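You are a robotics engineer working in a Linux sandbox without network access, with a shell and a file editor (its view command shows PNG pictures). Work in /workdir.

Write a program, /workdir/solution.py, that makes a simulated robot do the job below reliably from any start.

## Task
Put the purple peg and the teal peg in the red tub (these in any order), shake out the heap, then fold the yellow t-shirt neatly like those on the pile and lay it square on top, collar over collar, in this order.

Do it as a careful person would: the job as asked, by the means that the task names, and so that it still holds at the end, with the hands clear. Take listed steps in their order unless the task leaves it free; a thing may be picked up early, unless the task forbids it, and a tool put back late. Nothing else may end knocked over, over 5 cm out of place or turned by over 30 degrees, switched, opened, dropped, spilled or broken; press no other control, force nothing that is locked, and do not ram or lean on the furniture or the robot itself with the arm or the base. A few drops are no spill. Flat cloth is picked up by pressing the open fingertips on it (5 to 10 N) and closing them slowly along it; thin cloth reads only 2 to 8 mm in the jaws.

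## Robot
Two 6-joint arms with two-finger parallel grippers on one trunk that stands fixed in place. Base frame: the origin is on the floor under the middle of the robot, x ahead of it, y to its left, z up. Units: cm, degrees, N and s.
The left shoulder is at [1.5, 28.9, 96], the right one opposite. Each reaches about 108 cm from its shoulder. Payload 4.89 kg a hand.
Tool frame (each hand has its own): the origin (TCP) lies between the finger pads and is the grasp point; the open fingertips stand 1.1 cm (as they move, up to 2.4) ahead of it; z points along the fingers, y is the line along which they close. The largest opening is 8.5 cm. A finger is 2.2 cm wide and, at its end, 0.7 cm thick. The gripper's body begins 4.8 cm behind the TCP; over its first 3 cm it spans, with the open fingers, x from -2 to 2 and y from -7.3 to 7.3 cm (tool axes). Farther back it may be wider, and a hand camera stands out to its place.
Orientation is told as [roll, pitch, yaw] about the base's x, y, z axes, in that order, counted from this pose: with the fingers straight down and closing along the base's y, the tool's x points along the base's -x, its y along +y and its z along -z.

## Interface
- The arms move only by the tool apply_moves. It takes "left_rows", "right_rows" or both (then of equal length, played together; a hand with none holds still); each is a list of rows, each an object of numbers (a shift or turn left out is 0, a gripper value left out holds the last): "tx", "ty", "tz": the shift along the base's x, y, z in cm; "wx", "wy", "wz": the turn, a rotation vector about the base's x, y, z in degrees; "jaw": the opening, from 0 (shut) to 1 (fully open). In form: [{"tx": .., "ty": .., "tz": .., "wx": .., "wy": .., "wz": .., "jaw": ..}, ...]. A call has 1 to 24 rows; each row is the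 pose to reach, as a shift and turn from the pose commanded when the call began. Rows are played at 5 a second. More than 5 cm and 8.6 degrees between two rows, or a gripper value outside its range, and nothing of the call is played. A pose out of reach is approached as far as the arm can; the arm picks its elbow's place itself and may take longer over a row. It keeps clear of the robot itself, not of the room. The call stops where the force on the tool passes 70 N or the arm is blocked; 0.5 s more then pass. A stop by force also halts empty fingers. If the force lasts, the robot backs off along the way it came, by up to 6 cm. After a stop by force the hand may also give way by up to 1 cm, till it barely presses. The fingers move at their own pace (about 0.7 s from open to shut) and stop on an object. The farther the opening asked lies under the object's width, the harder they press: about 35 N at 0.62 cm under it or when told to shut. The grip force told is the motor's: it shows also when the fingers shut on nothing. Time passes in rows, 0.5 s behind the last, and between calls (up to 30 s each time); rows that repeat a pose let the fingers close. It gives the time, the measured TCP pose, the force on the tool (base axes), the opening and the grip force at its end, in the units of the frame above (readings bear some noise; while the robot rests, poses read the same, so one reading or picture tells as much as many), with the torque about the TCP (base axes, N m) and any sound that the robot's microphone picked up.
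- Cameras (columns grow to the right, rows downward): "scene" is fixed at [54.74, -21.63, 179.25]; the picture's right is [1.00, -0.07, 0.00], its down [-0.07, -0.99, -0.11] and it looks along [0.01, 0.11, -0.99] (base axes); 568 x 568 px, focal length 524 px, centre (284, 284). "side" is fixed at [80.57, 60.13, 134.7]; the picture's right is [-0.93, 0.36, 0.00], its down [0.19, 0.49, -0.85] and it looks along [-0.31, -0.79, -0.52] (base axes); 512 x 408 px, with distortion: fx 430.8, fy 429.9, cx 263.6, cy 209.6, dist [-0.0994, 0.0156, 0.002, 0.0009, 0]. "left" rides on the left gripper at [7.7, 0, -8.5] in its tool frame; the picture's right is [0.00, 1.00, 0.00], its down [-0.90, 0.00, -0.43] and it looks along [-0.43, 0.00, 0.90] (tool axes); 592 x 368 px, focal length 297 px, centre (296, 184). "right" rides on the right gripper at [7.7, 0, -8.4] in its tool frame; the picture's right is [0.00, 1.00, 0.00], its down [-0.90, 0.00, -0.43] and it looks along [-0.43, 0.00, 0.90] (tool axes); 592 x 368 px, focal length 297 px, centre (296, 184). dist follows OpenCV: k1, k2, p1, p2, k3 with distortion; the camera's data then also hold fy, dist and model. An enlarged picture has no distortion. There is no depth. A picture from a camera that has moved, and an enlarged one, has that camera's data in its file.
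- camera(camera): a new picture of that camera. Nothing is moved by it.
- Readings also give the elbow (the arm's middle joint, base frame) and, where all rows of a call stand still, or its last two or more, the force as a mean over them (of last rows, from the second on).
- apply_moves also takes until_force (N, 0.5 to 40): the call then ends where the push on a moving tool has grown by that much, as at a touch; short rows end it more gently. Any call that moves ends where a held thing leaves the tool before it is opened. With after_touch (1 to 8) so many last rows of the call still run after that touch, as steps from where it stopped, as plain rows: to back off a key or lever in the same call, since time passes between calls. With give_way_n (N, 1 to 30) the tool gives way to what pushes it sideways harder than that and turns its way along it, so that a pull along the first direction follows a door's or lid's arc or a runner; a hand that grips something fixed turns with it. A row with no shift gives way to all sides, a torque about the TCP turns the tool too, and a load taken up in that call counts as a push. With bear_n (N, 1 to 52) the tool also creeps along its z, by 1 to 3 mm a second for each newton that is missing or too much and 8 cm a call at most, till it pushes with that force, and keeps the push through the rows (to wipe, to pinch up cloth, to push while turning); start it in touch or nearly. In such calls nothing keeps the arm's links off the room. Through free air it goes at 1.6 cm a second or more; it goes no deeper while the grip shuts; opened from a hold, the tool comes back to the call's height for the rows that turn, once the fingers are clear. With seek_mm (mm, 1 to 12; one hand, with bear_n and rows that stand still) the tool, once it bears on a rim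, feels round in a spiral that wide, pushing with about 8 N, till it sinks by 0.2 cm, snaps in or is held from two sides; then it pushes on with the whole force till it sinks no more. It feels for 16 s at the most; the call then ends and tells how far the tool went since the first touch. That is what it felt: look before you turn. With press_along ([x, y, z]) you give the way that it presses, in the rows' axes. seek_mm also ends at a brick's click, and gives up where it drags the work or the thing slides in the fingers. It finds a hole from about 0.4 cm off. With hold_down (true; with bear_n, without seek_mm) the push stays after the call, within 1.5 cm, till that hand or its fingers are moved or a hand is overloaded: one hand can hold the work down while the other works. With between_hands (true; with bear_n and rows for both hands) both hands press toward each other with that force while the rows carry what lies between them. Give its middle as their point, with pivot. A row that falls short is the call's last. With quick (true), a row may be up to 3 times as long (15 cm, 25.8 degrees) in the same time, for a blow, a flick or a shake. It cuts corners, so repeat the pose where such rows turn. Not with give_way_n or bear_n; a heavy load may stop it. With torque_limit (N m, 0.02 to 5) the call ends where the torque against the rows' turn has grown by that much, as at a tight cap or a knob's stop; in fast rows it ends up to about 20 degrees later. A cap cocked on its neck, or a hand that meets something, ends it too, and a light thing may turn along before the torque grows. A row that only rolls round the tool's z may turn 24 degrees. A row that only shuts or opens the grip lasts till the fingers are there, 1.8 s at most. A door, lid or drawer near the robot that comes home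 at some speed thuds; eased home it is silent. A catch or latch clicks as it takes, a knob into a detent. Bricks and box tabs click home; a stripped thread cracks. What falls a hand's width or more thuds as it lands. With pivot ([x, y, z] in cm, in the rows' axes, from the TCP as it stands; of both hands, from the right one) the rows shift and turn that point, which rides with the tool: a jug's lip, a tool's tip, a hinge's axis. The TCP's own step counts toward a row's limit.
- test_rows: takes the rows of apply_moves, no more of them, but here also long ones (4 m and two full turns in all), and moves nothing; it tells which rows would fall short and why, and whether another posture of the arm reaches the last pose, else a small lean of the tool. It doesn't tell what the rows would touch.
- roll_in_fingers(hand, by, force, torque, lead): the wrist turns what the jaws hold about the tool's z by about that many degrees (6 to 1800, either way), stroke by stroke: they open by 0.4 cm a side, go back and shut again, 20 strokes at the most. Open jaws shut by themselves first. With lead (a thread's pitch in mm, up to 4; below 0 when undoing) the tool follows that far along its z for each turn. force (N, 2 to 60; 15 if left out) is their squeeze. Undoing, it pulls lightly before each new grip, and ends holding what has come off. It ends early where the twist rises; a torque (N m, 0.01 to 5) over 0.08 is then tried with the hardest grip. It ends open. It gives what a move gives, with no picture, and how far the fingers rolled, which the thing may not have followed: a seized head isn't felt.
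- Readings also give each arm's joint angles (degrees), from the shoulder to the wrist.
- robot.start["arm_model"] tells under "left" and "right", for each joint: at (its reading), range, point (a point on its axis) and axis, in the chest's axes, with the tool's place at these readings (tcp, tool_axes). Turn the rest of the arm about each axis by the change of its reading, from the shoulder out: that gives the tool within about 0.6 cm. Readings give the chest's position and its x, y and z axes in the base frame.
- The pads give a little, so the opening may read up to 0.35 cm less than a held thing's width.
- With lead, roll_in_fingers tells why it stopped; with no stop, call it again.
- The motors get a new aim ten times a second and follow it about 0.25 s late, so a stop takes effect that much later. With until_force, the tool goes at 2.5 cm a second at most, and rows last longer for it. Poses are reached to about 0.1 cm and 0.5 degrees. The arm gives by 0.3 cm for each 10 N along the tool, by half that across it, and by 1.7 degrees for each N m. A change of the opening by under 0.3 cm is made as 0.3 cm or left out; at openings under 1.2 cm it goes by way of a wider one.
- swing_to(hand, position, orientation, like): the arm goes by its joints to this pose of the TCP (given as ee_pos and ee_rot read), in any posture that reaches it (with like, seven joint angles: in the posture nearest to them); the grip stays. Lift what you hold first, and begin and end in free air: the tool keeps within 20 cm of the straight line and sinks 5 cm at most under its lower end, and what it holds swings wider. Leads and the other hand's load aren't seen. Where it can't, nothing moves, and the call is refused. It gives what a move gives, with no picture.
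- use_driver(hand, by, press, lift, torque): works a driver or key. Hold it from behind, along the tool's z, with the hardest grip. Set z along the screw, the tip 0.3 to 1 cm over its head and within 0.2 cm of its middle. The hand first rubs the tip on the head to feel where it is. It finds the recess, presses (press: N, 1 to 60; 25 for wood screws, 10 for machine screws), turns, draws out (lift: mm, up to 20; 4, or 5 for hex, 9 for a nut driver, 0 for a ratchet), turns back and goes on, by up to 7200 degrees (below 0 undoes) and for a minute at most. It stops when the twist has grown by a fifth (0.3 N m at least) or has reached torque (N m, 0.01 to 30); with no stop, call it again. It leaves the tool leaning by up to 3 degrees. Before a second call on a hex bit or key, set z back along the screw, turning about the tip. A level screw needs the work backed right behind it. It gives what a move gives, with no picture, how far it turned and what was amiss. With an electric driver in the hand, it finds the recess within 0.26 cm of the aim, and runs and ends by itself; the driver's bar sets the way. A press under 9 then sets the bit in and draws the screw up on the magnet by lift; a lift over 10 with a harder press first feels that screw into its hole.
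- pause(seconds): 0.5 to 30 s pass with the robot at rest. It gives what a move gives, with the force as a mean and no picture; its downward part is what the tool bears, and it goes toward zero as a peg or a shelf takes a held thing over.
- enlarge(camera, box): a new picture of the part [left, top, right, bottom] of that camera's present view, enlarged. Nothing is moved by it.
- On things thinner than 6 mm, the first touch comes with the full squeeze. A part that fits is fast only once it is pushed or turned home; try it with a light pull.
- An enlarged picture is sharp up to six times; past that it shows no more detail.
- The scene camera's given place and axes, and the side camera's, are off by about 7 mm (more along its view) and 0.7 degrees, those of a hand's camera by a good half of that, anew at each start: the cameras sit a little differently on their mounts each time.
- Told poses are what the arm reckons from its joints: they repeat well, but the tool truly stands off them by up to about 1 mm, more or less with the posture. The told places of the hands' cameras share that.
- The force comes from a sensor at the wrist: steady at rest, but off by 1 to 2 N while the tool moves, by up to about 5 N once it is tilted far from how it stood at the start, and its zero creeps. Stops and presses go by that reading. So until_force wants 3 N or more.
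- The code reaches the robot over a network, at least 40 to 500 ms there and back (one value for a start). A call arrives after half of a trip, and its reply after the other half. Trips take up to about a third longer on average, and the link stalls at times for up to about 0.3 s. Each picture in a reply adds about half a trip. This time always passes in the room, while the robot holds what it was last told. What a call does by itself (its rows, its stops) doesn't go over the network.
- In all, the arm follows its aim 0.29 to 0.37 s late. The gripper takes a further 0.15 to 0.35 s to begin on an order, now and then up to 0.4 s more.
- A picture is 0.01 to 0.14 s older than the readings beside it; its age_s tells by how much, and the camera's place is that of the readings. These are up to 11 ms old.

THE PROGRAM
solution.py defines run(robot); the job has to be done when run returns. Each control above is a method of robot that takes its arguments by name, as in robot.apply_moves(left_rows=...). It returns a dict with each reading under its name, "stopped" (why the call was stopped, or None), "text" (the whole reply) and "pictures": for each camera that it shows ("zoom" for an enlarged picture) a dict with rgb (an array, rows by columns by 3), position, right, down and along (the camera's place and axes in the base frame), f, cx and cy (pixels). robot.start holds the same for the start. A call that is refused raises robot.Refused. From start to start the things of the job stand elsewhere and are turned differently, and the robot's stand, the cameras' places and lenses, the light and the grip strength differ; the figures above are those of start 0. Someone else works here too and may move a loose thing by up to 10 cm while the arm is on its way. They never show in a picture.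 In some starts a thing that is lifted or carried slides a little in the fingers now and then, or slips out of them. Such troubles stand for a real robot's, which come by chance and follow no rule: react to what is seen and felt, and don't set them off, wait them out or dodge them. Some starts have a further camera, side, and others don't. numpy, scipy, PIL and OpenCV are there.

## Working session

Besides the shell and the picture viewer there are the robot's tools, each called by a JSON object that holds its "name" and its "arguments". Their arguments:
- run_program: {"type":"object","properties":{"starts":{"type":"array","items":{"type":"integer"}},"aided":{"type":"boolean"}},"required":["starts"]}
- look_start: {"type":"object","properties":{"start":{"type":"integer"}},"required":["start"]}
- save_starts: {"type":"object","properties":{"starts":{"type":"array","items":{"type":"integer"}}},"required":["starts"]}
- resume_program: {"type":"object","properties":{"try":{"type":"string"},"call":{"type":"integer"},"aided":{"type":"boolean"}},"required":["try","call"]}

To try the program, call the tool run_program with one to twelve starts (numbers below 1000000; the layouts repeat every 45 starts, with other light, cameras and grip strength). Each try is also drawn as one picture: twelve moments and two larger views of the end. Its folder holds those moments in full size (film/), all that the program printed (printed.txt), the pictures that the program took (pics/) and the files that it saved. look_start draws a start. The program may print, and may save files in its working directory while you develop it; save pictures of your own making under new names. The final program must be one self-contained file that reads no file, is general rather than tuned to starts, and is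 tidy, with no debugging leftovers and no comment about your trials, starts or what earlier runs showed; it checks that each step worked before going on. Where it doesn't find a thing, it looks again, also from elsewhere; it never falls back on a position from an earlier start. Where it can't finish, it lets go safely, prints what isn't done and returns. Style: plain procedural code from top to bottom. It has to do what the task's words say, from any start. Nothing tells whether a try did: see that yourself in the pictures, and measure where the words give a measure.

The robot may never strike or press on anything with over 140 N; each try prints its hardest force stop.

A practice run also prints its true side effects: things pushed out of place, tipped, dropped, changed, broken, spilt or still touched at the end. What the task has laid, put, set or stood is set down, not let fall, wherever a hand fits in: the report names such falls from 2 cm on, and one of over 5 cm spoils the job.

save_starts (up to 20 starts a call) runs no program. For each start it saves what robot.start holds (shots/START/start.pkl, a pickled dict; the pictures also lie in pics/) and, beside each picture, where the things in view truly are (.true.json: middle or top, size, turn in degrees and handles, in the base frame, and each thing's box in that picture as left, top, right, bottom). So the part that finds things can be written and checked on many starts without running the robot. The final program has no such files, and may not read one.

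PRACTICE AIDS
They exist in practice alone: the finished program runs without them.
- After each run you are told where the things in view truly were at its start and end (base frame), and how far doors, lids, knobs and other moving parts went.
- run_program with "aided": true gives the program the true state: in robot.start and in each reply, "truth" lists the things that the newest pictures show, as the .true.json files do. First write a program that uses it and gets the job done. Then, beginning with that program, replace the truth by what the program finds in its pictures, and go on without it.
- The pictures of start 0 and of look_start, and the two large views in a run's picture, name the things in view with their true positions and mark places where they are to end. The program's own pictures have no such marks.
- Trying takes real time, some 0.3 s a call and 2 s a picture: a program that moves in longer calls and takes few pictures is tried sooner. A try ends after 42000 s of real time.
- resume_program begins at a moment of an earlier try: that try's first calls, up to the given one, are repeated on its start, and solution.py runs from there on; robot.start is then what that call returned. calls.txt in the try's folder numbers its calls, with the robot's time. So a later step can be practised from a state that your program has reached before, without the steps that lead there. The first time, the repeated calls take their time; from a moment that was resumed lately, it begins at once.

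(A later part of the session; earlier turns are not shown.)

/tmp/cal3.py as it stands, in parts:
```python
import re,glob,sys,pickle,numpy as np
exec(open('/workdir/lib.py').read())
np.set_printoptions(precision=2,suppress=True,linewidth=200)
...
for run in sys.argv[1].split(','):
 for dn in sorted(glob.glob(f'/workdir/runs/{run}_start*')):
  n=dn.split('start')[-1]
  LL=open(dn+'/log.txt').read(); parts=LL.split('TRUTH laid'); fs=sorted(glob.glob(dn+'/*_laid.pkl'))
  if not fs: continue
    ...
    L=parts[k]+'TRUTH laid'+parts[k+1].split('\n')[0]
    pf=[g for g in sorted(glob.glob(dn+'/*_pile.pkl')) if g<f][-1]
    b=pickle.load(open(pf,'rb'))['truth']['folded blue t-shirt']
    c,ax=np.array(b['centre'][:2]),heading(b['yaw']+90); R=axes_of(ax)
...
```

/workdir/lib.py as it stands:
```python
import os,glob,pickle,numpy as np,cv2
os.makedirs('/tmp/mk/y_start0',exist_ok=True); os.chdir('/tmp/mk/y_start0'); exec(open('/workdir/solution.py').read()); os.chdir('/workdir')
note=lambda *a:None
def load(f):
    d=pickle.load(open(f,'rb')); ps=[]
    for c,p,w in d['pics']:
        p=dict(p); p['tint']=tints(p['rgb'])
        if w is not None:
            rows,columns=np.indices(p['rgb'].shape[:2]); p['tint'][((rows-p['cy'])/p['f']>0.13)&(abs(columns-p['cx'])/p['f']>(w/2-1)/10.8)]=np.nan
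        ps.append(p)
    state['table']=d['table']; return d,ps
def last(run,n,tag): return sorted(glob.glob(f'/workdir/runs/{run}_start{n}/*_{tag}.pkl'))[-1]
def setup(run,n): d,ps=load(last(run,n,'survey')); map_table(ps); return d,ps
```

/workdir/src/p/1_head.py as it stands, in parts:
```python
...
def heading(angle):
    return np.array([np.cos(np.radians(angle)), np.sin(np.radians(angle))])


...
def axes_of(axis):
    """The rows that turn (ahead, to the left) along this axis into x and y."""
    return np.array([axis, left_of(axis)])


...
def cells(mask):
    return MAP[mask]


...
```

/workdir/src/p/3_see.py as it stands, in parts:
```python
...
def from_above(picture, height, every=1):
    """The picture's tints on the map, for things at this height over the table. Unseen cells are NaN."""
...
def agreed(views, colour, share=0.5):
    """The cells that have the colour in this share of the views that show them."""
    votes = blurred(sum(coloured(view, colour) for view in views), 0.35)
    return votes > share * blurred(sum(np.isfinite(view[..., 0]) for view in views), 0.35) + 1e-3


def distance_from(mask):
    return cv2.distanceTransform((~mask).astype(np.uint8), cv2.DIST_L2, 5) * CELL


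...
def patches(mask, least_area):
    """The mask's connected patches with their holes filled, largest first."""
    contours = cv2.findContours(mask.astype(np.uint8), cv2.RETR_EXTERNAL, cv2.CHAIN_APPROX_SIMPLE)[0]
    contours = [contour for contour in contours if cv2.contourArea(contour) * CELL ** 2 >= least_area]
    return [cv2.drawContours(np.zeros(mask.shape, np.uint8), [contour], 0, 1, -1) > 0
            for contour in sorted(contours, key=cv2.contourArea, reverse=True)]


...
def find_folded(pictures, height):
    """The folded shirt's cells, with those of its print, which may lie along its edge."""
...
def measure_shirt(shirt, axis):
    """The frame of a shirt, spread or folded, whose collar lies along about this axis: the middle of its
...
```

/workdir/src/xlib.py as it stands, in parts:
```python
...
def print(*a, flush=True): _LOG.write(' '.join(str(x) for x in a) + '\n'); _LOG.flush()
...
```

View /workdir/pics/m.png

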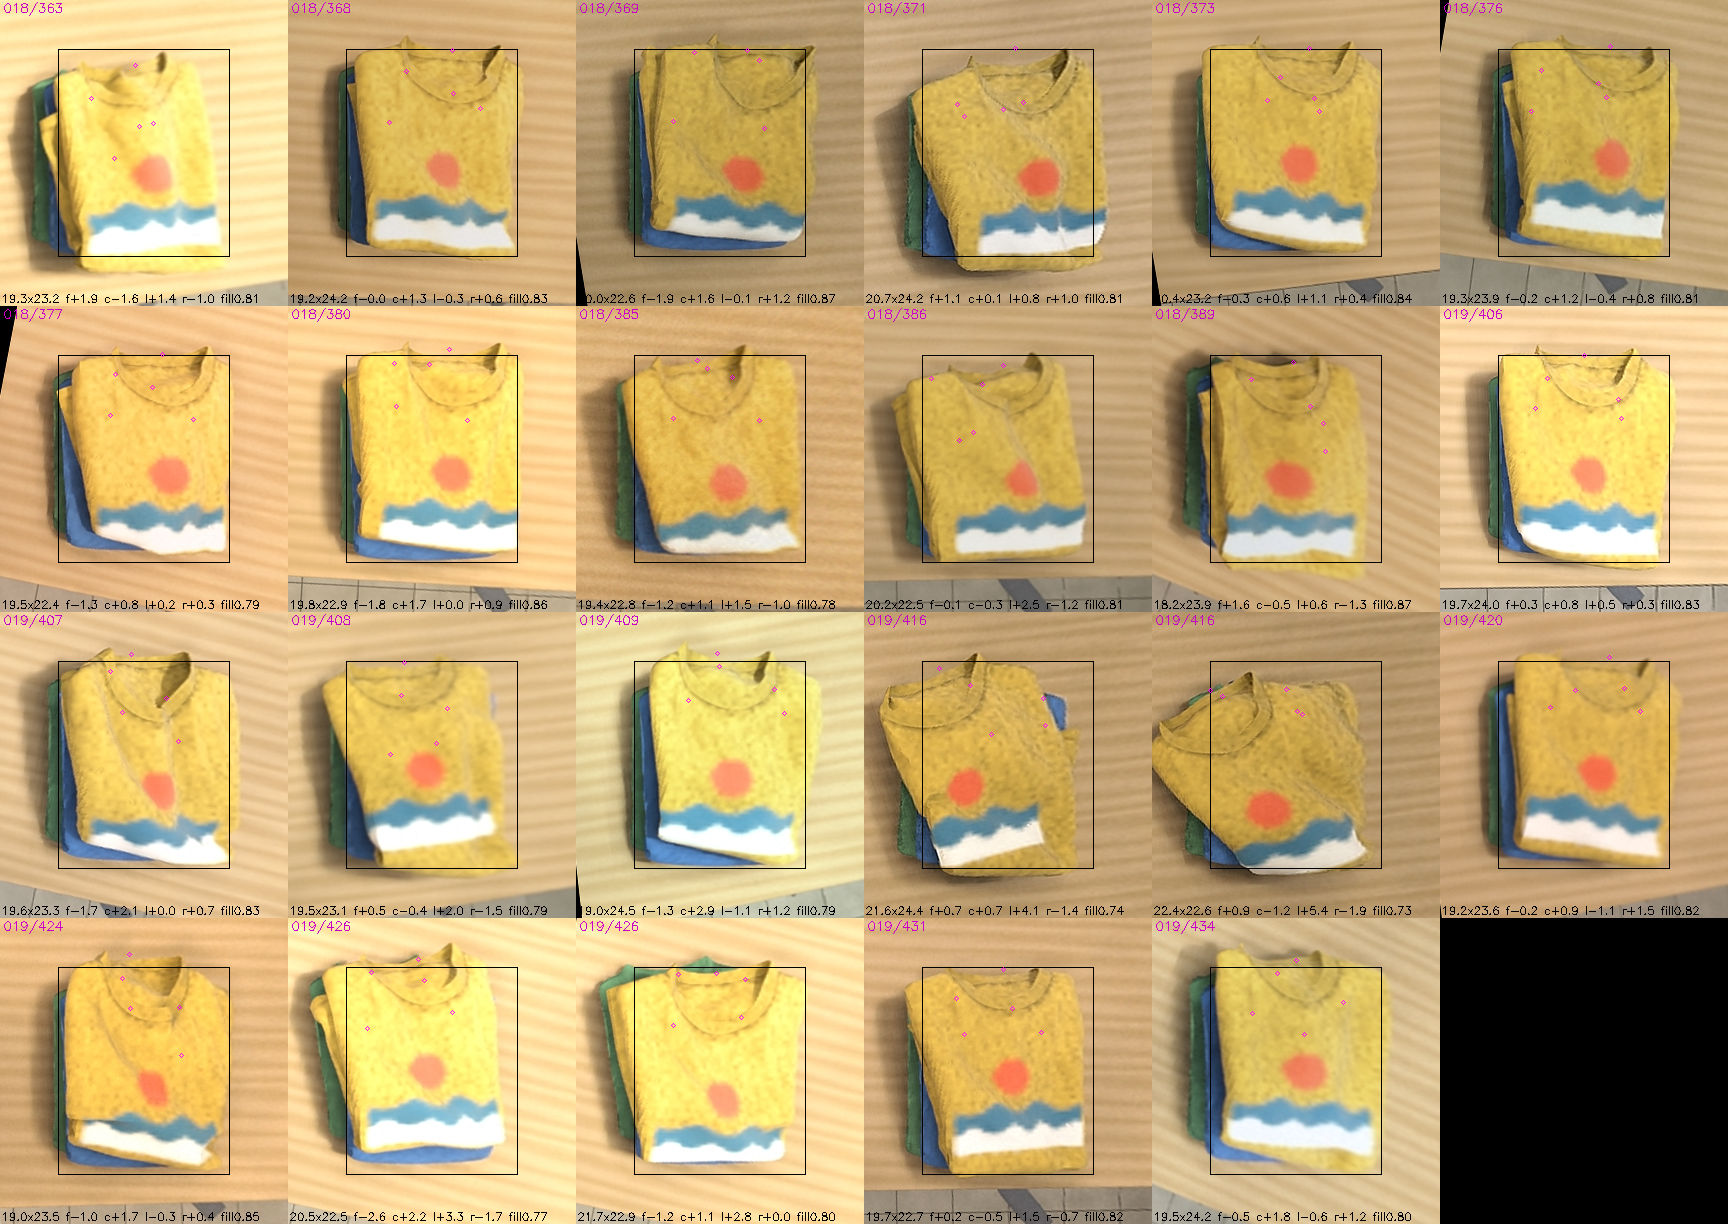

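```bash
cd /workdir && cat src/p/3_see.py
```

```text
# ---------------------------------------------------------------- seeing

def tints(rgb):
    """Redness, yellowness and brightness of each pixel, as logarithms relative to the table's wood."""
    level = np.log(cv2.GaussianBlur(rgb.astype(np.float32), (0, 0), 0.7) + 6)
    tint = np.dstack([level[..., 0] - level[..., 1], level[..., 1] - level[..., 2], level[..., 1]])
    wood = (abs(tint[..., 0] - 0.2) < 0.15) & (abs(tint[..., 1] - 0.35) < 0.16) & (tint[..., 2] > 4.6)
    if wood.mean() < 0.01:
        return tint - np.float32([0.17, 0.32, 5.15])
    wood &= tint[..., 1] > np.percentile(tint[wood][:, 1], 80) - 0.08
    return tint - np.median(tint[wood], 0)


def coloured(tint, colour):
    red, yellow, bright = np.moveaxis(tint, -1, 0)
    if colour == "wood":
        return (abs(red) < 0.16) & (yellow > -0.115) & (yellow < 0.25) & (bright > -0.9)
    if colour == "yellow":
        return (abs(red) < 0.25) & (yellow >= np.clip(0.15 - 0.4 * bright, 0.15, 0.25)) & (bright > -1.8)
    if colour == "red":
        return (red > 0.36) & (yellow > -0.4) & (bright > -2.2)
    if colour == "purple":
        return (red > 0.0) & (yellow < -0.62) & (bright > -1.8)
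    if colour == "teal":
        return (red < -0.68) & (yellow > -0.48) & (bright > -1.0)
    if colour == "blue":
        return (red < -0.28) & (yellow < -0.42) & (bright > -1.3)
    return (abs(red) < 0.3) & (yellow < -0.15) & (bright > -0.3)


def photograph(hand):
    """A picture from a hand's camera, with its tints. The part that the fingers may hide is blanked."""
    picture = dict(state["robot"].camera(camera=hand)["pictures"][hand])
    keep(hand, picture)  #dev
    picture["tint"] = tints(picture["rgb"])
    rows, columns = np.indices(picture["rgb"].shape[:2])
    between_fingers = (state["reply"][hand + "_width"] / 2 - 1.0) / 10.8
    low = (rows - picture["cy"]) / picture["f"] > 0.13
    picture["tint"][low & (abs(columns - picture["cx"]) / picture["f"] > between_fingers)] = np.nan
    return picture


def from_above(picture, height, every=1):
    """The picture's tints on the map, for things at this height over the table. Unseen cells are NaN."""
    places = MAP[::every, ::every]
    rays = np.dstack([places, np.full(places.shape[:2], state["table"] + height)]) - picture["position"]
    right, down, depth = np.moveaxis(rays @ np.column_stack([picture[axis] for axis in ("right", "down", "along")]), -1, 0)
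    scale = picture["f"] / np.maximum(depth, 1e-3)
    columns, rows = np.clip(picture["cx"] + right * scale, -9, 9999), np.clip(picture["cy"] + down * scale, -9, 9999)
    return cv2.remap(picture["tint"], columns.astype(np.float32), rows.astype(np.float32), cv2.INTER_LINEAR,
                     borderValue=(np.nan,) * 3)


def blurred(layer, radius):
    return cv2.GaussianBlur(layer.astype(np.float32), (0, 0), radius / CELL)


def agreed(views, colour, share=0.5):
    """The cells that have the colour in this share of the views that show them."""
    votes = blurred(sum(coloured(view, colour) for view in views), 0.35)
    return votes > share * blurred(sum(np.isfinite(view[..., 0]) for view in views), 0.35) + 1e-3


def distance_from(mask):
    return cv2.distanceTransform((~mask).astype(np.uint8), cv2.DIST_L2, 5) * CELL


def closed(mask, radius):
    """The mask with its gaps of this radius filled."""
    return distance_from(distance_from(mask) > radius) > radius


def patches(mask, least_area):
    """The mask's connected patches with their holes filled, largest first."""
    contours = cv2.findContours(mask.astype(np.uint8), cv2.RETR_EXTERNAL, cv2.CHAIN_APPROX_SIMPLE)[0]
    contours = [contour for contour in contours if cv2.contourArea(contour) * CELL ** 2 >= least_area]
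    return [cv2.drawContours(np.zeros(mask.shape, np.uint8), [contour], 0, 1, -1) > 0
            for contour in sorted(contours, key=cv2.contourArea, reverse=True)]


def hull(mask):
    corners = cv2.convexHull(cv2.findNonZero(mask.astype(np.uint8)))
    return cv2.fillConvexPoly(np.zeros(mask.shape, np.uint8), corners, 1) > 0


def viewpoints(place, height, direction, slant=25):
    """Options for choose: poses whose camera, at this height, looks at the place along a direction."""
    poses = []
    slants = np.arange(slant, 56, 3.0)
    for each in slants:
        view = pose(place - height * np.tan(np.radians(each)) * heading(direction), height, direction,
                    (each - 16) * heading(direction), FULL_OPENING)
        view[:3] -= tool_axes(view[None])[0] @ [7.7, 0, -8.5 - FINGER_LENGTH]
        poses.append(view)
    return np.array(poses), (slants - slant) / 10


def look(place, height=58):
    """Pictures of the place from both hands."""
    travel(choose({hand: viewpoints(place, height, -33 * SIDE[hand]) for hand in HANDS}))
    return [photograph(hand) for hand in HANDS]


def seen_free(views, blur):
    """The cells at which any view shows the bare table or the shirt."""
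    return np.any([blurred(coloured(view, "wood") | coloured(view, "yellow"), blur) > 0.5 for view in views], 0)


def map_table(pictures):
    """Notes the table top, the room that is free for cloth, and the things that the hands must clear."""
    views = [from_above(picture, 0) for picture in pictures]
    free = seen_free(views, 0.6)
    for shirt in patches(agreed(views, "yellow", 0.3), 60):
        free |= hull(shirt) & (distance_from(shirt) < 3)
    for tub in patches(agreed([from_above(picture, 2.8) for picture in pictures], "red", 0.3), 40):
        free &= ~tub
    largest = patches(free, 500)
    if not largest:
        raise Mishap("the table is not in view")
    state["top"] = hull(largest[0])
    state["room"] = distance_from(~free) - distance_from(free)
    unseen = np.all([np.isnan(view[..., 0]) for view in views], 0)
    things = ~free & (distance_from(unseen | ~state["top"]) > 1.5)
    low = distance_from(agreed(views, "red", 0.3)) < 2.5
    middling = distance_from(agreed(views, "blue", 0.3)) < 6
    state["obstacles"] = [(0.0, distance_from(state["top"]))]
    for height, part in ((3.2, things & low), (4.5, things & middling)):
        found = patches(part, 40)
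        if found:
            state["obstacles"].append((height, distance_from(np.any(found, 0))))
    state["elbow room"] = np.full(free.shape, 99.0)
    solid = ~seen_free([from_above(picture, RIM_HEIGHT) for picture in pictures], 0.4)
    for tall in patches(things & ~low & ~middling, 40):
        if distance_from(~state["top"])[tall].max() > 8:
            for rim in [tall] + patches(solid & (distance_from(tall) < 6), 40):
                state["elbow room"] = np.minimum(state["elbow room"], distance_from(rim) - RIM_MARGIN)
    state["obstacles"].append((RIM_HEIGHT + 0.5, state["elbow room"]))


def survey():
    """Finds the table, its height by sight and then by touch, and returns the middle of the work."""
    state["table"] = min(state[hand][2] for hand in HANDS) - 28
    travel({hand: np.array([46, 20 * SIDE[hand] - 4, 128, -15 * SIDE[hand], 5, -2 * SIDE[hand], FULL_OPENING])
            for hand in HANDS})
    pictures = [photograph(hand) for hand in HANDS]
    heights, mismatch = np.arange(-22, 22, 0.5), []
    for height in heights:
        first, second = [from_above(picture, height, 3) for picture in pictures]
        both = np.isfinite(first[..., 0] + second[..., 0])
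        differ = sum(coloured(first, colour) != coloured(second, colour) for colour in ("wood", "red", "purple", "teal"))
        mismatch.append(differ[both].mean() if both.any() else 9)
    state["table"] += heights[ndimage.gaussian_filter1d(np.array(mismatch), 1.5).argmin()]
    note("table by sight", state["table"])  #dev
    map_table(pictures)

    bare = np.all([~coloured(from_above(picture, 0), "yellow") for picture in pictures], 0) & (state["room"] > 0)
    ease = np.minimum(distance_from(~bare), 8) - 0.05 * np.linalg.norm(MAP - [65, -10], axis=-1)
    spot = MAP.reshape(-1, 2)[ease.argmax()]
    state["table"] = feel(pose(spot, 4, 0), 9)
    note("table by touch", state["table"], spot)  #dev
    map_table(pictures)
    return pictures


def find_shirt(pictures, height, share=0.5):
    """The shirt's cells on the map and the views that they were taken from."""
    views = [from_above(picture, height) for picture in pictures]
    found = patches(closed(agreed(views, "yellow", share), 0.8), 60)
    if not found:
        raise Mishap("the shirt is not in view")
    state["shirt"] = cells(found[0]).mean(0)
    return found[0], views


def find_folded(pictures, height):
    """The folded shirt's cells, with those of its print, which may lie along its edge."""
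    shirt, views = find_shirt(pictures, height)
    away = distance_from(hull(shirt))
    votes = 0
    for picture, view in zip(pictures, views):
        *camera, above = picture["position"] - [0, 0, state["table"]]
        before_table = map_value(distance_from(~state["top"]), camera + (MAP - camera) * above / (above - height)) > 1
        painted = coloured(view, "white") & (view[..., 2] > -0.1) & (state["elbow room"] > 2) & (away < 6) & before_table
        cloth = (away < 11) & (blurred(coloured(view, "yellow") | painted, 0.2) > 0.5)
        votes += sum(patches(closed(cloth, 1.8), 60)[:1])
    return patches(blurred(votes + 0.1 * shirt, 0.5) > len(views) / 2, 60)[0]


def print_area(shirt, views, colours):
    """How many square cm of the shirt show these colours of its print."""
    inside = (distance_from(~hull(shirt)) > 0.8) & (state["elbow room"] > 3)
    return sum((agreed(views, colour, 0.4) & inside).sum() for colour in colours) * CELL ** 2


def measure_shirt(shirt, axis):
    """The frame of a shirt, spread or folded, whose collar lies along about this axis: the middle of its
    lower edge, its axis, the body's width and length, and how far it reaches out to either side."""
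    points = cells(shirt)
    low, high = np.percentile(points @ axis, (1, 99))
    high = min(low + 19, high - 3.5)
    edges = [edge_line(points, side * left_of(axis), (low + 2.5) * axis, high * axis) for side in (1, -1)]
    left = unit(edges[0][1] - edges[1][1])
    axis = -left_of(left)
    middle = (edges[0][0] + edges[1][0]) / 2
    width = (edges[0][0] - edges[1][0]) @ left
    origin = middle - np.median(outline(points - middle, -axis, np.linspace(-0.4, 0.4, 9) * width)) * axis
    length = np.sort(outline(points - origin, axis, np.arange(-8, 9, 2)))[-3]
    return {"origin": origin, "axis": axis, "width": width, "length": length, "middle": origin + length / 2 * axis,
            "sides": [((points - origin) @ (side * left)).max() for side in (1, -1)], "area": len(points) * CELL ** 2}


def find_pile(pictures):
    for picture in pictures:
        found = patches(coloured(from_above(picture, 3), "blue") & (distance_from(state["top"]) < 3), 60)
        if found:
            return {"middle": cells(found[0]).mean(0), "height": 4.0}
    return None


def pile_pictures():
    """Pictures of the pile from two sides."""
    place, pictures = state["pile"]["middle"], []
    for direction in (-42, 42):
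        direction += angle_of(place - ARM_FOOT["right"][:2])
        travel({"left": parked("left"), **choose({"right": viewpoints(place, 40, direction)})})
        pictures.append(photograph("right"))
    return pictures


def collar_end(pictures, folded, height):
    """The direction, along the rectangle of a folded shirt, of the end at which its collar shows."""
    brightness = np.nanmean([from_above(picture, height)[..., 2] for picture in pictures] + [MAP[..., 0] * 0], 0)
    detail = abs(blurred(brightness, 0.25) - blurred(brightness, 0.8))
    along = (MAP - folded["middle"]) @ folded["axis"]
    central = abs((MAP - folded["middle"]) @ left_of(folded["axis"])) < 5.5
    ahead, behind = [detail[central & (abs(end * along - folded["length"] / 2 + 4.7) < 2.3)].mean() for end in (1, -1)]
    note("collar detail", round(ahead, 4), round(behind, 4))  #dev
    return folded["axis"] * (1 if ahead > behind else -1)


def measure_pile(pictures, height):
    """The frame of the pile's top shirt."""
    views = [from_above(picture, height - 1.0) for picture in pictures]
    found = patches(agreed(views, "blue", 0.6) & (distance_from(state["top"]) < 5), 150)
    if not found:
        raise Mishap("the pile is not in view")
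    axis = collar_end(pictures, rectangle(cells(found[0])), height - 0.5)
    frame = measure_shirt(found[0], axis)
    return {**frame, "middle": frame["middle"] + COLLAR_STAND / 2 * frame["axis"], "height": height}


def locate_pile():
    """Looks at the pile until it is found where it was expected. Returns the last pictures."""
    for _ in range(3):
        pictures = pile_pictures()
        before, state["pile"] = state["pile"], measure_pile(pictures, state["pile"]["height"])
        note("pile", state["pile"]); snap("pile")  #dev
        if np.linalg.norm(state["pile"]["middle"] - before["middle"]) < 5:
            break
    return pictures


def study_pile(pictures):
    """Finds the pile, feels its height and measures its top shirt."""
    state["pile"] = search(find_pile, pictures, "pile")
    pictures = locate_pile()
    spot = state["pile"]["middle"] - 3 * unit(state["pile"]["middle"] - ARM_FOOT["right"][:2])
    height = feel(choose({"right": leaning(pose(spot, 11, 90))})["right"], 10) - state["table"]
    state["pile"] = measure_pile(pictures, height)
    note("pile felt", state["pile"])  #dev
```

```bash
cd /workdir && cat > /tmp/cor.py <<'EOF'
import re,glob,sys,pickle,numpy as np
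exec(open('/workdir/lib.py').read())
np.set_printoptions(precision=1,suppress=True,linewidth=220,floatmode='fixed')
def corners(P):
    out=[]
    for sx,sy in ((-1,1),(-1,-1),(1,1),(1,-1)):
        v=P@np.array([sx,sy])/2**.5; out.append(P[v>v.max()-0.7].mean(0))
    return np.array(out)
res=[]
for run in sys.argv[1].split(','):
 for dn in sorted(glob.glob(f'/workdir/runs/{run}_start*')):
  n=dn.split('start')[-1]; fs=sorted(glob.glob(dn+'/*_laid.pkl'))
  if not fs: continue
  setup(run,n); f=fs[0]
  pf=[g for g in sorted(glob.glob(dn+'/*_pile.pkl')) if g<f][-1]; bf=[g for g in sorted(glob.glob(dn+'/*_bundle.pkl')) if g<f][-1]
  d,ps=load(f); pile=d['pile']; R=axes_of(pile['axis']); c=pile['middle']
  m=find_folded(ps,pile['height']+1.2); C=corners((cells(m)-c)@R.T)
  bl=agreed([from_above(p,pile['height']-1.0) for p in ps],'blue',0.6); bl=np.any([bl&False]+patches(bl&(distance_from(m)<10),10),0); Bp=(cells(bl)-c)@R.T
  b0=pickle.load(open(pf,'rb'))['truth']['folded blue t-shirt']; b1=d['truth']['folded blue t-shirt']; sh=R@(np.array(b1['centre'][:2])-b0['centre'][:2])
  dp,pp=load(pf); pm=patches(agreed([from_above(p,pile['height']-1.0) for p in pp],'blue',0.6),150)[0]; Pp=(cells(pm)-c)@R.T; PC=corners(Pp)
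  db,pb=load(bf); bm=np.unpackbits(db['mask']).reshape(480,600)>0; fr=measure_shirt(bm,heading(130)); BC=corners((cells(bm)-fr['middle'])@axes_of(fr['axis']).T)
  dg=lambda C:(np.linalg.norm(C[1]-C[2]),np.linalg.norm(C[0]-C[3]),np.linalg.norm(C[0]-C[1]))
  print(run,n.ljust(3),'NL',C[0],'NR',C[1],'FL',C[2],'FR',C[3],'diag',np.array(dg(C)),'before',np.array(dg(BC)),'shove',sh,'blue lo',(np.percentile(Bp,0.5,0)-np.percentile(Pp,0.2,0)) if len(Bp) else None)
  res.append([C,BC,PC])
res=np.array(res); np.save('/tmp/cor.npy',res)
for k,t in enumerate(('laid','bundle','pile')): print(t,res[:,k].mean(0).ravel(),'sd',res[:,k].std(0).ravel())
EOF
python3 /tmp/cor.py 018,019,020; python3 /tmp/cal3.py 018,019,020 | tail -8
```

```text
018 363 NL [-11.1   6.4] NR [-11.2  -7.5] FL [8.6 7.8] FR [ 9.2 -5.6] diag [25.1 23.5 13.9] before [25.3 25.6 14.7] shove [-0.1 -0.1] blue lo None
018 368 NL [-10.1   6.6] NR [-11.2  -7.8] FL [10.2  7.5] FR [ 9.5 -8.5] diag [26.3 24.8 14.4] before [26.4 25.7 14.9] shove [-0.1 -0.1] blue lo None
018 369 NL [-7.7  7.7] NR [-9.3 -7.0] FL [11.2  8.6] FR [10.7 -8.7] diag [25.7 24.6 14.8] before [23.8 24.4 15.0] shove [0.0 0.0] blue lo [-0.1  2.5]
018 371 NL [-11.0   5.7] NR [-10.9  -8.1] FL [7.9 9.7] FR [10.3 -7.7] diag [25.9 25.1 13.8] before [26.3 25.7 15.0] shove [-0.5 -0.8] blue lo None
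018 373 NL [-7.1  7.2] NR [-10.1  -7.3] FL [11.0  8.9] FR [ 9.6 -8.2] diag [26.6 22.8 14.8] before [26.3 24.9 15.1] shove [0.0 0.0] blue lo None
018 376 NL [-8.6  7.1] NR [-10.9  -6.9] FL [11.0  7.7] FR [ 9.0 -8.7] diag [26.4 23.7 14.2] before [27.2 25.3 15.0] shove [0.0 0.0] blue lo None
018 377 NL [-8.0  5.0] NR [-9.6 -7.6] FL [10.1  7.0] FR [10.0 -8.1] diag [24.5 22.3 12.6] before [24.6 24.9 14.2] shove [0.0 0.0] blue lo [0.1 9.7]
018 380 NL [-7.7  7.9] NR [-9.2 -7.8] FL [11.4  7.7] FR [11.1 -8.5] diag [25.7 25.0 15.8] before [25.4 25.2 16.0] shove [-0.1 -0.1] blue lo [-0.2  5.9]
018 385 NL [-9.4  6.1] NR [-7.0 -7.2] FL [9.3 9.5] FR [10.3 -6.6] diag [23.4 23.5 13.5] before [24.9 23.9 13.8] shove [0.0 0.0] blue lo None
018 386 NL [-9.8  7.5] NR [-9.4 -6.7] FL [ 8.9 10.2] FR [10.3 -5.8] diag [24.9 24.1 14.2] before [25.1 25.3 14.9] shove [0.0 0.0] blue lo None
018 389 NL [-10.3   7.2] NR [-11.4  -6.8] FL [10.3  7.6] FR [ 8.8 -6.3] diag [26.1 23.4 14.1] before [25.5 24.9 14.8] shove [0.0 0.0] blue lo None
019 406 NL [-9.1  6.4] NR [-11.4  -6.3] FL [10.9  8.8] FR [ 9.1 -7.7] diag [27.0 23.0 13.0] before [26.7 25.4 13.9] shove [0.0 0.0] blue lo None
019 407 NL [-7.7  6.9] NR [-8.6 -8.2] FL [11.6  8.4] FR [ 9.6 -7.8] diag [26.2 22.7 15.1] before [25.5 24.3 15.9] shove [-0.1 -0.1] blue lo [-0.1  9.1]
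019 408 NL [-9.8  5.9] NR [-10.6  -6.9] FL [9.0 9.9] FR [ 9.9 -5.4] diag [25.8 22.7 12.9] before [26.2 25.1 13.4] shove [0.0 0.0] blue lo None
019 409 NL [-7.4  6.7] NR [-9.8 -6.1] FL [12.5  7.0] FR [ 9.4 -8.7] diag [25.9 22.8 13.0] before [25.4 22.9 14.2] shove [0.0 0.0] blue lo [-0.1  8.1]
019 416 NL [-10.7   6.6] NR [-11.0  -6.6] FL [ 7.7 12.3] FR [10.4 -2.5] diag [26.6 23.0 13.2] before [27.8 23.5 13.7] shove [0.0 0.0] blue lo None
019 420 NL [-8.7  6.8] NR [-10.5  -7.5] FL [11.4  6.6] FR [ 8.7 -8.9] diag [26.0 23.4 14.4] before [26.2 26.4 14.7] shove [0.0 0.0] blue lo None
019 424 NL [-7.4  8.2] NR [-10.2  -6.7] FL [11.5  7.6] FR [ 8.8 -7.9] diag [26.0 22.8 15.1] before [25.7 23.6 15.4] shove [0.0 0.0] blue lo None
019 426 NL [-9.4  7.3] NR [-10.5  -7.2] FL [9.5 8.0] FR [ 8.7 -7.4] diag [25.1 23.3 14.6] before [25.2 25.1 15.5] shove [-2.4 -1.3] blue lo [-2.8  1.4]
019 431 NL [-10.4   5.8] NR [-9.8 -7.8] FL [9.5 9.9] FR [ 9.7 -7.0] diag [26.1 23.9 13.7] before [26.1 25.3 14.3] shove [0.0 0.0] blue lo None
019 434 NL [-7.4  7.2] NR [-10.2  -6.8] FL [12.4  7.7] FR [10.0 -9.4] diag [26.8 24.1 14.3] before [26.6 25.3 14.9] shove [0.0 0.0] blue lo [ 0.1 11.6]
020 30  NL [-10.2   3.5] NR [-9.3 -7.5] FL [7.5 9.2] FR [ 9.0 -6.9] diag [23.7 21.8 11.1] before [25.2 24.7 14.3] shove [-0.4 -1.0] blue lo [ 0.9 14.0]
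020 31  NL [-8.2  7.3] NR [-10.5  -7.4] FL [11.2  7.5] FR [ 9.0 -8.7] diag [26.4 23.5 14.9] before [26.5 25.3 15.1] shove [-0.3 -0.1] blue lo [-0.5  8.8]
020 32  NL [-6.4  7.0] NR [-9.7 -6.5] FL [11.7  5.3] FR [  8.2 -10.6] diag [24.5 22.8 13.9] before [25.8 24.0 14.7] shove [-1.1 -0.3] blue lo [-1.7  3.0]
020 33  NL [-12.1   5.3] NR [-11.4  -7.6] FL [ 8.1 10.0] FR [ 9.3 -4.0] diag [26.3 23.3 13.0] before [27.1 24.9 14.4] shove [0.0 0.0] blue lo None
020 34  NL [-5.9  6.3] NR [-10.4  -7.4] FL [9.9 7.6] FR [  6.9 -10.1] diag [25.3 20.8 14.4] before [26.5 25.6 15.9] shove [-0.8 -0.5] blue lo [-1.3  2.5]
020 453 NL [-8.4  5.8] NR [-9.9 -7.2] FL [10.3  8.0] FR [ 9.3 -7.9] diag [25.3 22.4 13.1] before [26.9 23.6 14.1] shove [-1.2 -0.8] blue lo [-1.8  2.1]
020 461 NL [-11.6   5.0] NR [-10.5  -7.1] FL [ 6.1 11.0] FR [ 8.7 -4.2] diag [24.5 22.3 12.1] before [26.6 25.1 14.6] shove [-0.2 -0.4] blue lo None
020 463 NL [-7.7  7.5] NR [-11.9  -6.9] FL [9.6 8.8] FR [ 9.4 -8.2] diag [26.6 23.2 15.0] before [27.1 24.8 14.8] shove [-0.1  0.1] blue lo None
020 471 NL [-10.9   6.4] NR [-11.4  -6.8] FL [9.6 8.5] FR [ 9.6 -6.7] diag [26.0 24.4 13.2] before [25.5 25.1 13.8] shove [0.0 0.0] blue lo None
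020 475 NL [-7.7  6.7] NR [-8.9 -8.0] FL [12.0  8.4] FR [10.4 -9.7] diag [26.5 24.4 14.7] before [25.6 23.4 15.7] shove [0.0 0.0] blue lo [-0.1  3.7]
020 476 NL [-9.2  7.0] NR [-10.7  -7.2] FL [11.2  7.9] FR [ 9.7 -9.3] diag [26.5 24.9 14.2] before [26.5 24.9 14.3] shove [0.0 0.0] blue lo None
020 479 NL [-7.4  7.1] NR [-12.4  -9.6] FL [12.7  6.6] FR [ 9.9 -9.2] diag [29.9 23.8 17.4] before [30.0 26.5 16.8] shove [0.0 0.0] blue lo [ 0.3 13.2]
laid [ -8.9   6.6 -10.3  -7.3  10.2   8.4   9.5  -7.6] sd [1.6 0.9 1.0 0.6 1.6 1.4 0.8 1.8]
bundle [-10.2   7.4 -11.0  -7.4  10.0   8.1   9.9  -7.3] sd [0.5 0.5 0.6 0.5 0.8 0.7 0.7 0.6]
pile [-10.0   7.6 -10.1  -7.4   8.4   8.0   8.0  -8.0] sd [0.1 0.2 0.2 0.2 0.1 0.2 0.1 0.1]
first y mean -2.01 sd 5.35 [-2.2   0.69  3.23  1.32] res 3.16
first ang mean 3.07 sd 4.89 [3.71 0.57 2.22 1.01] res 3.31
first mid x mean 0.27 sd 0.99 [ 0.62 -0.05 -0.3  -0.14] res 0.86
first mid y mean 0.10 sd 1.23 [0.76 0.21 0.86 0.26] res 0.92
all y mean -1.21 sd 6.08 [-1.54  0.78  3.56  1.41] res 3.12
all ang mean 3.47 sd 5.00 [3.38 0.48 1.83 0.9 ] res 3.30
all mid x mean 0.23 sd 0.99 [ 0.69 -0.03 -0.24 -0.13] res 0.85
all mid y mean 0.31 sd 1.39 [0.98 0.23 0.93 0.27] res 0.93
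```

```bash
cd /workdir && cat > /tmp/off.py <<'EOF'
import glob,pickle,numpy as np,re
np.set_printoptions(precision=2,suppress=True)
for dn in sorted(glob.glob('/workdir/runs/01[5-9]_start*')+glob.glob('/workdir/runs/020_start*')):
    ls=sorted(glob.glob(dn+'/*_laid.pkl')); ps=sorted(glob.glob(dn+'/*_pile.pkl'))
    if ls and ps[-1]>ls[0]:
        a=pickle.load(open(ls[0],'rb'))['truth']['folded blue t-shirt']; b=pickle.load(open(ps[-1],'rb'))['truth']['folded blue t-shirt']
        L=open(dn+'/log.txt').read().split('TRUTH laid')[1].split('\noff ')[0].split('\n')
        print(dn[-12:],np.array(b['centre'][:2])-a['centre'][:2],round(b['yaw']-a['yaw'],1),'MISSED' in ' '.join(L)); 
        for l in L[-2:]: print('      ',l.split('|')[-1][:100])
EOF
python3 /tmp/off.py; head -c 600 runs/020_start30/calls.txt
```

```text
/017_start26 [0. 0.] 0.0 False
        [ 95.4 -40.1  79.  -49.2  10.9 -12.1] F[-1.4 -1.5 10.1] w0.76  
       path miss 0.09828 slant 54.4 43.35 reach 89.41
/017_start27 [0. 0.] 0.0 False
        [ 86.7 -48.9  79.2 -32.6  13.6  -8.8] F[-1.1 -0.6  4.4] w0.20  
       path miss 0.1552 slant 66.82 64.14 reach 80.97
/017_start28 [0.1 0. ] 0.0 False
        [ 93.5 -39.7  79.  -45.5  11.1 -11.6] F[-4.7  0.1 10.4] w0.68  
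       path miss 0.2349 slant 53.65 35.34 reach 87.57
/017_start29 [0. 0.] 0.0 False
        [102.7 -56.8  79.1 -13.1  15.9  -3.6] F[ 0.1 -2.1  6.7] w0.64  
       path miss 0.1945 slant 70.32 27.91 reach 97.85
017_start315 [0.1 0.1] 0.0 False
        [ 89.7 -48.8  79.  -30.9  14.1  -8.1] F[-1.2 -2.7  9.2] w0.24  
       path miss 0.1741 slant 67.91 38.5 reach 84.02
017_start318 [0.3 0.2] 0.0 False
        [ 97.2 -53.2  78.9 -44.3  11.4 -11.1] F[-2.7 -1.5  5.1] w0.48  
       path miss 0.004272 slant 61.69 50.19 reach 91.85
017_start319 [0. 0.] 1.0 False
        [ 88.  -54.7  79.1 -55.4   9.4 -13.4] F[-2.2  1.  13. ] w0.77  
       path miss 0.212 slant 48.14 34.9 reach 82.87
017_start323 [0. 0.] 0.0 False
        [ 88.6 -48.7  79.2 -40.4  12.5 -10.5] F[-2.6 -1.5  9.1] w0.81  
       path miss 0.2235 slant 55.58 35.12 reach 82.91
017_start326 [0.2 0.1] 0.0 False
        [ 99.8 -38.1  78.7 -43.1  12.2 -11.1] F[-2.  -0.2  4.2] w0.32  
       path miss 0.08585 slant 65.42 54.31 reach 94.71
017_start329 [0. 0.] 0.0 False
        [ 91.5 -43.5  79.  -64.8   6.9 -14.4] F[-2.5  1.  10.2] w0.80  
       path miss 0.1079 slant 45.93 41.85 reach 85.57
017_start335 [0. 0.] 0.0 False
        [ 87.1 -42.8  79.  -41.6  12.6 -10.5] F[0.2 1.3 7.5] w0.68  
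       path miss 0.3431 slant 48.06 17.98 reach 80.97
017_start337 [0. 0.] 0.0 False
        [ 90.3 -44.9  79.  -62.7   7.3 -14.2] F[-0.9  1.8  7.7] w0.88  
       path miss 0.2683 slant 35.18 6.852 reach 84.39
019_start416 [0. 0.] 0.0 False
        [ 99.4 -33.1  79.2 -44.3  11.7 -11.3] F[-0.7 -0.9  5.3] w0.68  
       path miss 0.148 slant 59.35 45.1 reach 93.73
019_start426 [0. 0.] 0.0 False
        [ 93.1 -42.1  79.  -22.3  15.1  -6.3] F[-0.6 -1.7  8.8] w0.65  
       path miss 0.2553 slant 66.68 26.55 reach 87.1
020_start461 [0. 0.] 0.0 False
        [ 99.6 -34.4  78.9 -42.3  11.8 -11. ] F[-1.4 -0.6  2.6] w0.68  
       path miss 0.0707 slant 65.55 45.45 reach 93.95
1 2.6 s apply_moves
2 2.7 s camera
3 3.0 s camera
4 7.3 s apply_moves
5 10.7 s apply_moves
6 11.8 s apply_moves
7 14.8 s apply_moves
8 15.0 s camera
9 16.3 s apply_moves
10 18.1 s apply_moves
11 19.8 s apply_moves
12 21.0 s apply_moves
13 24.1 s apply_moves
14 24.3 s camera
15 26.0 s apply_moves
16 28.3 s apply_moves
17 29.5 s apply_moves
18 31.3 s apply_moves
19 31.4 s camera
20 35.0 s apply_moves
21 35.1 s camera
22 36.4 s apply_moves
23 38.2 s apply_moves
24 40.0 s apply_moves
25 41.2 s apply_moves
26 44.5 s apply_moves
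27 46.1 s apply_moves
28 47.5 s apply_moves
29 50.9 s apply_moves
30 51
```

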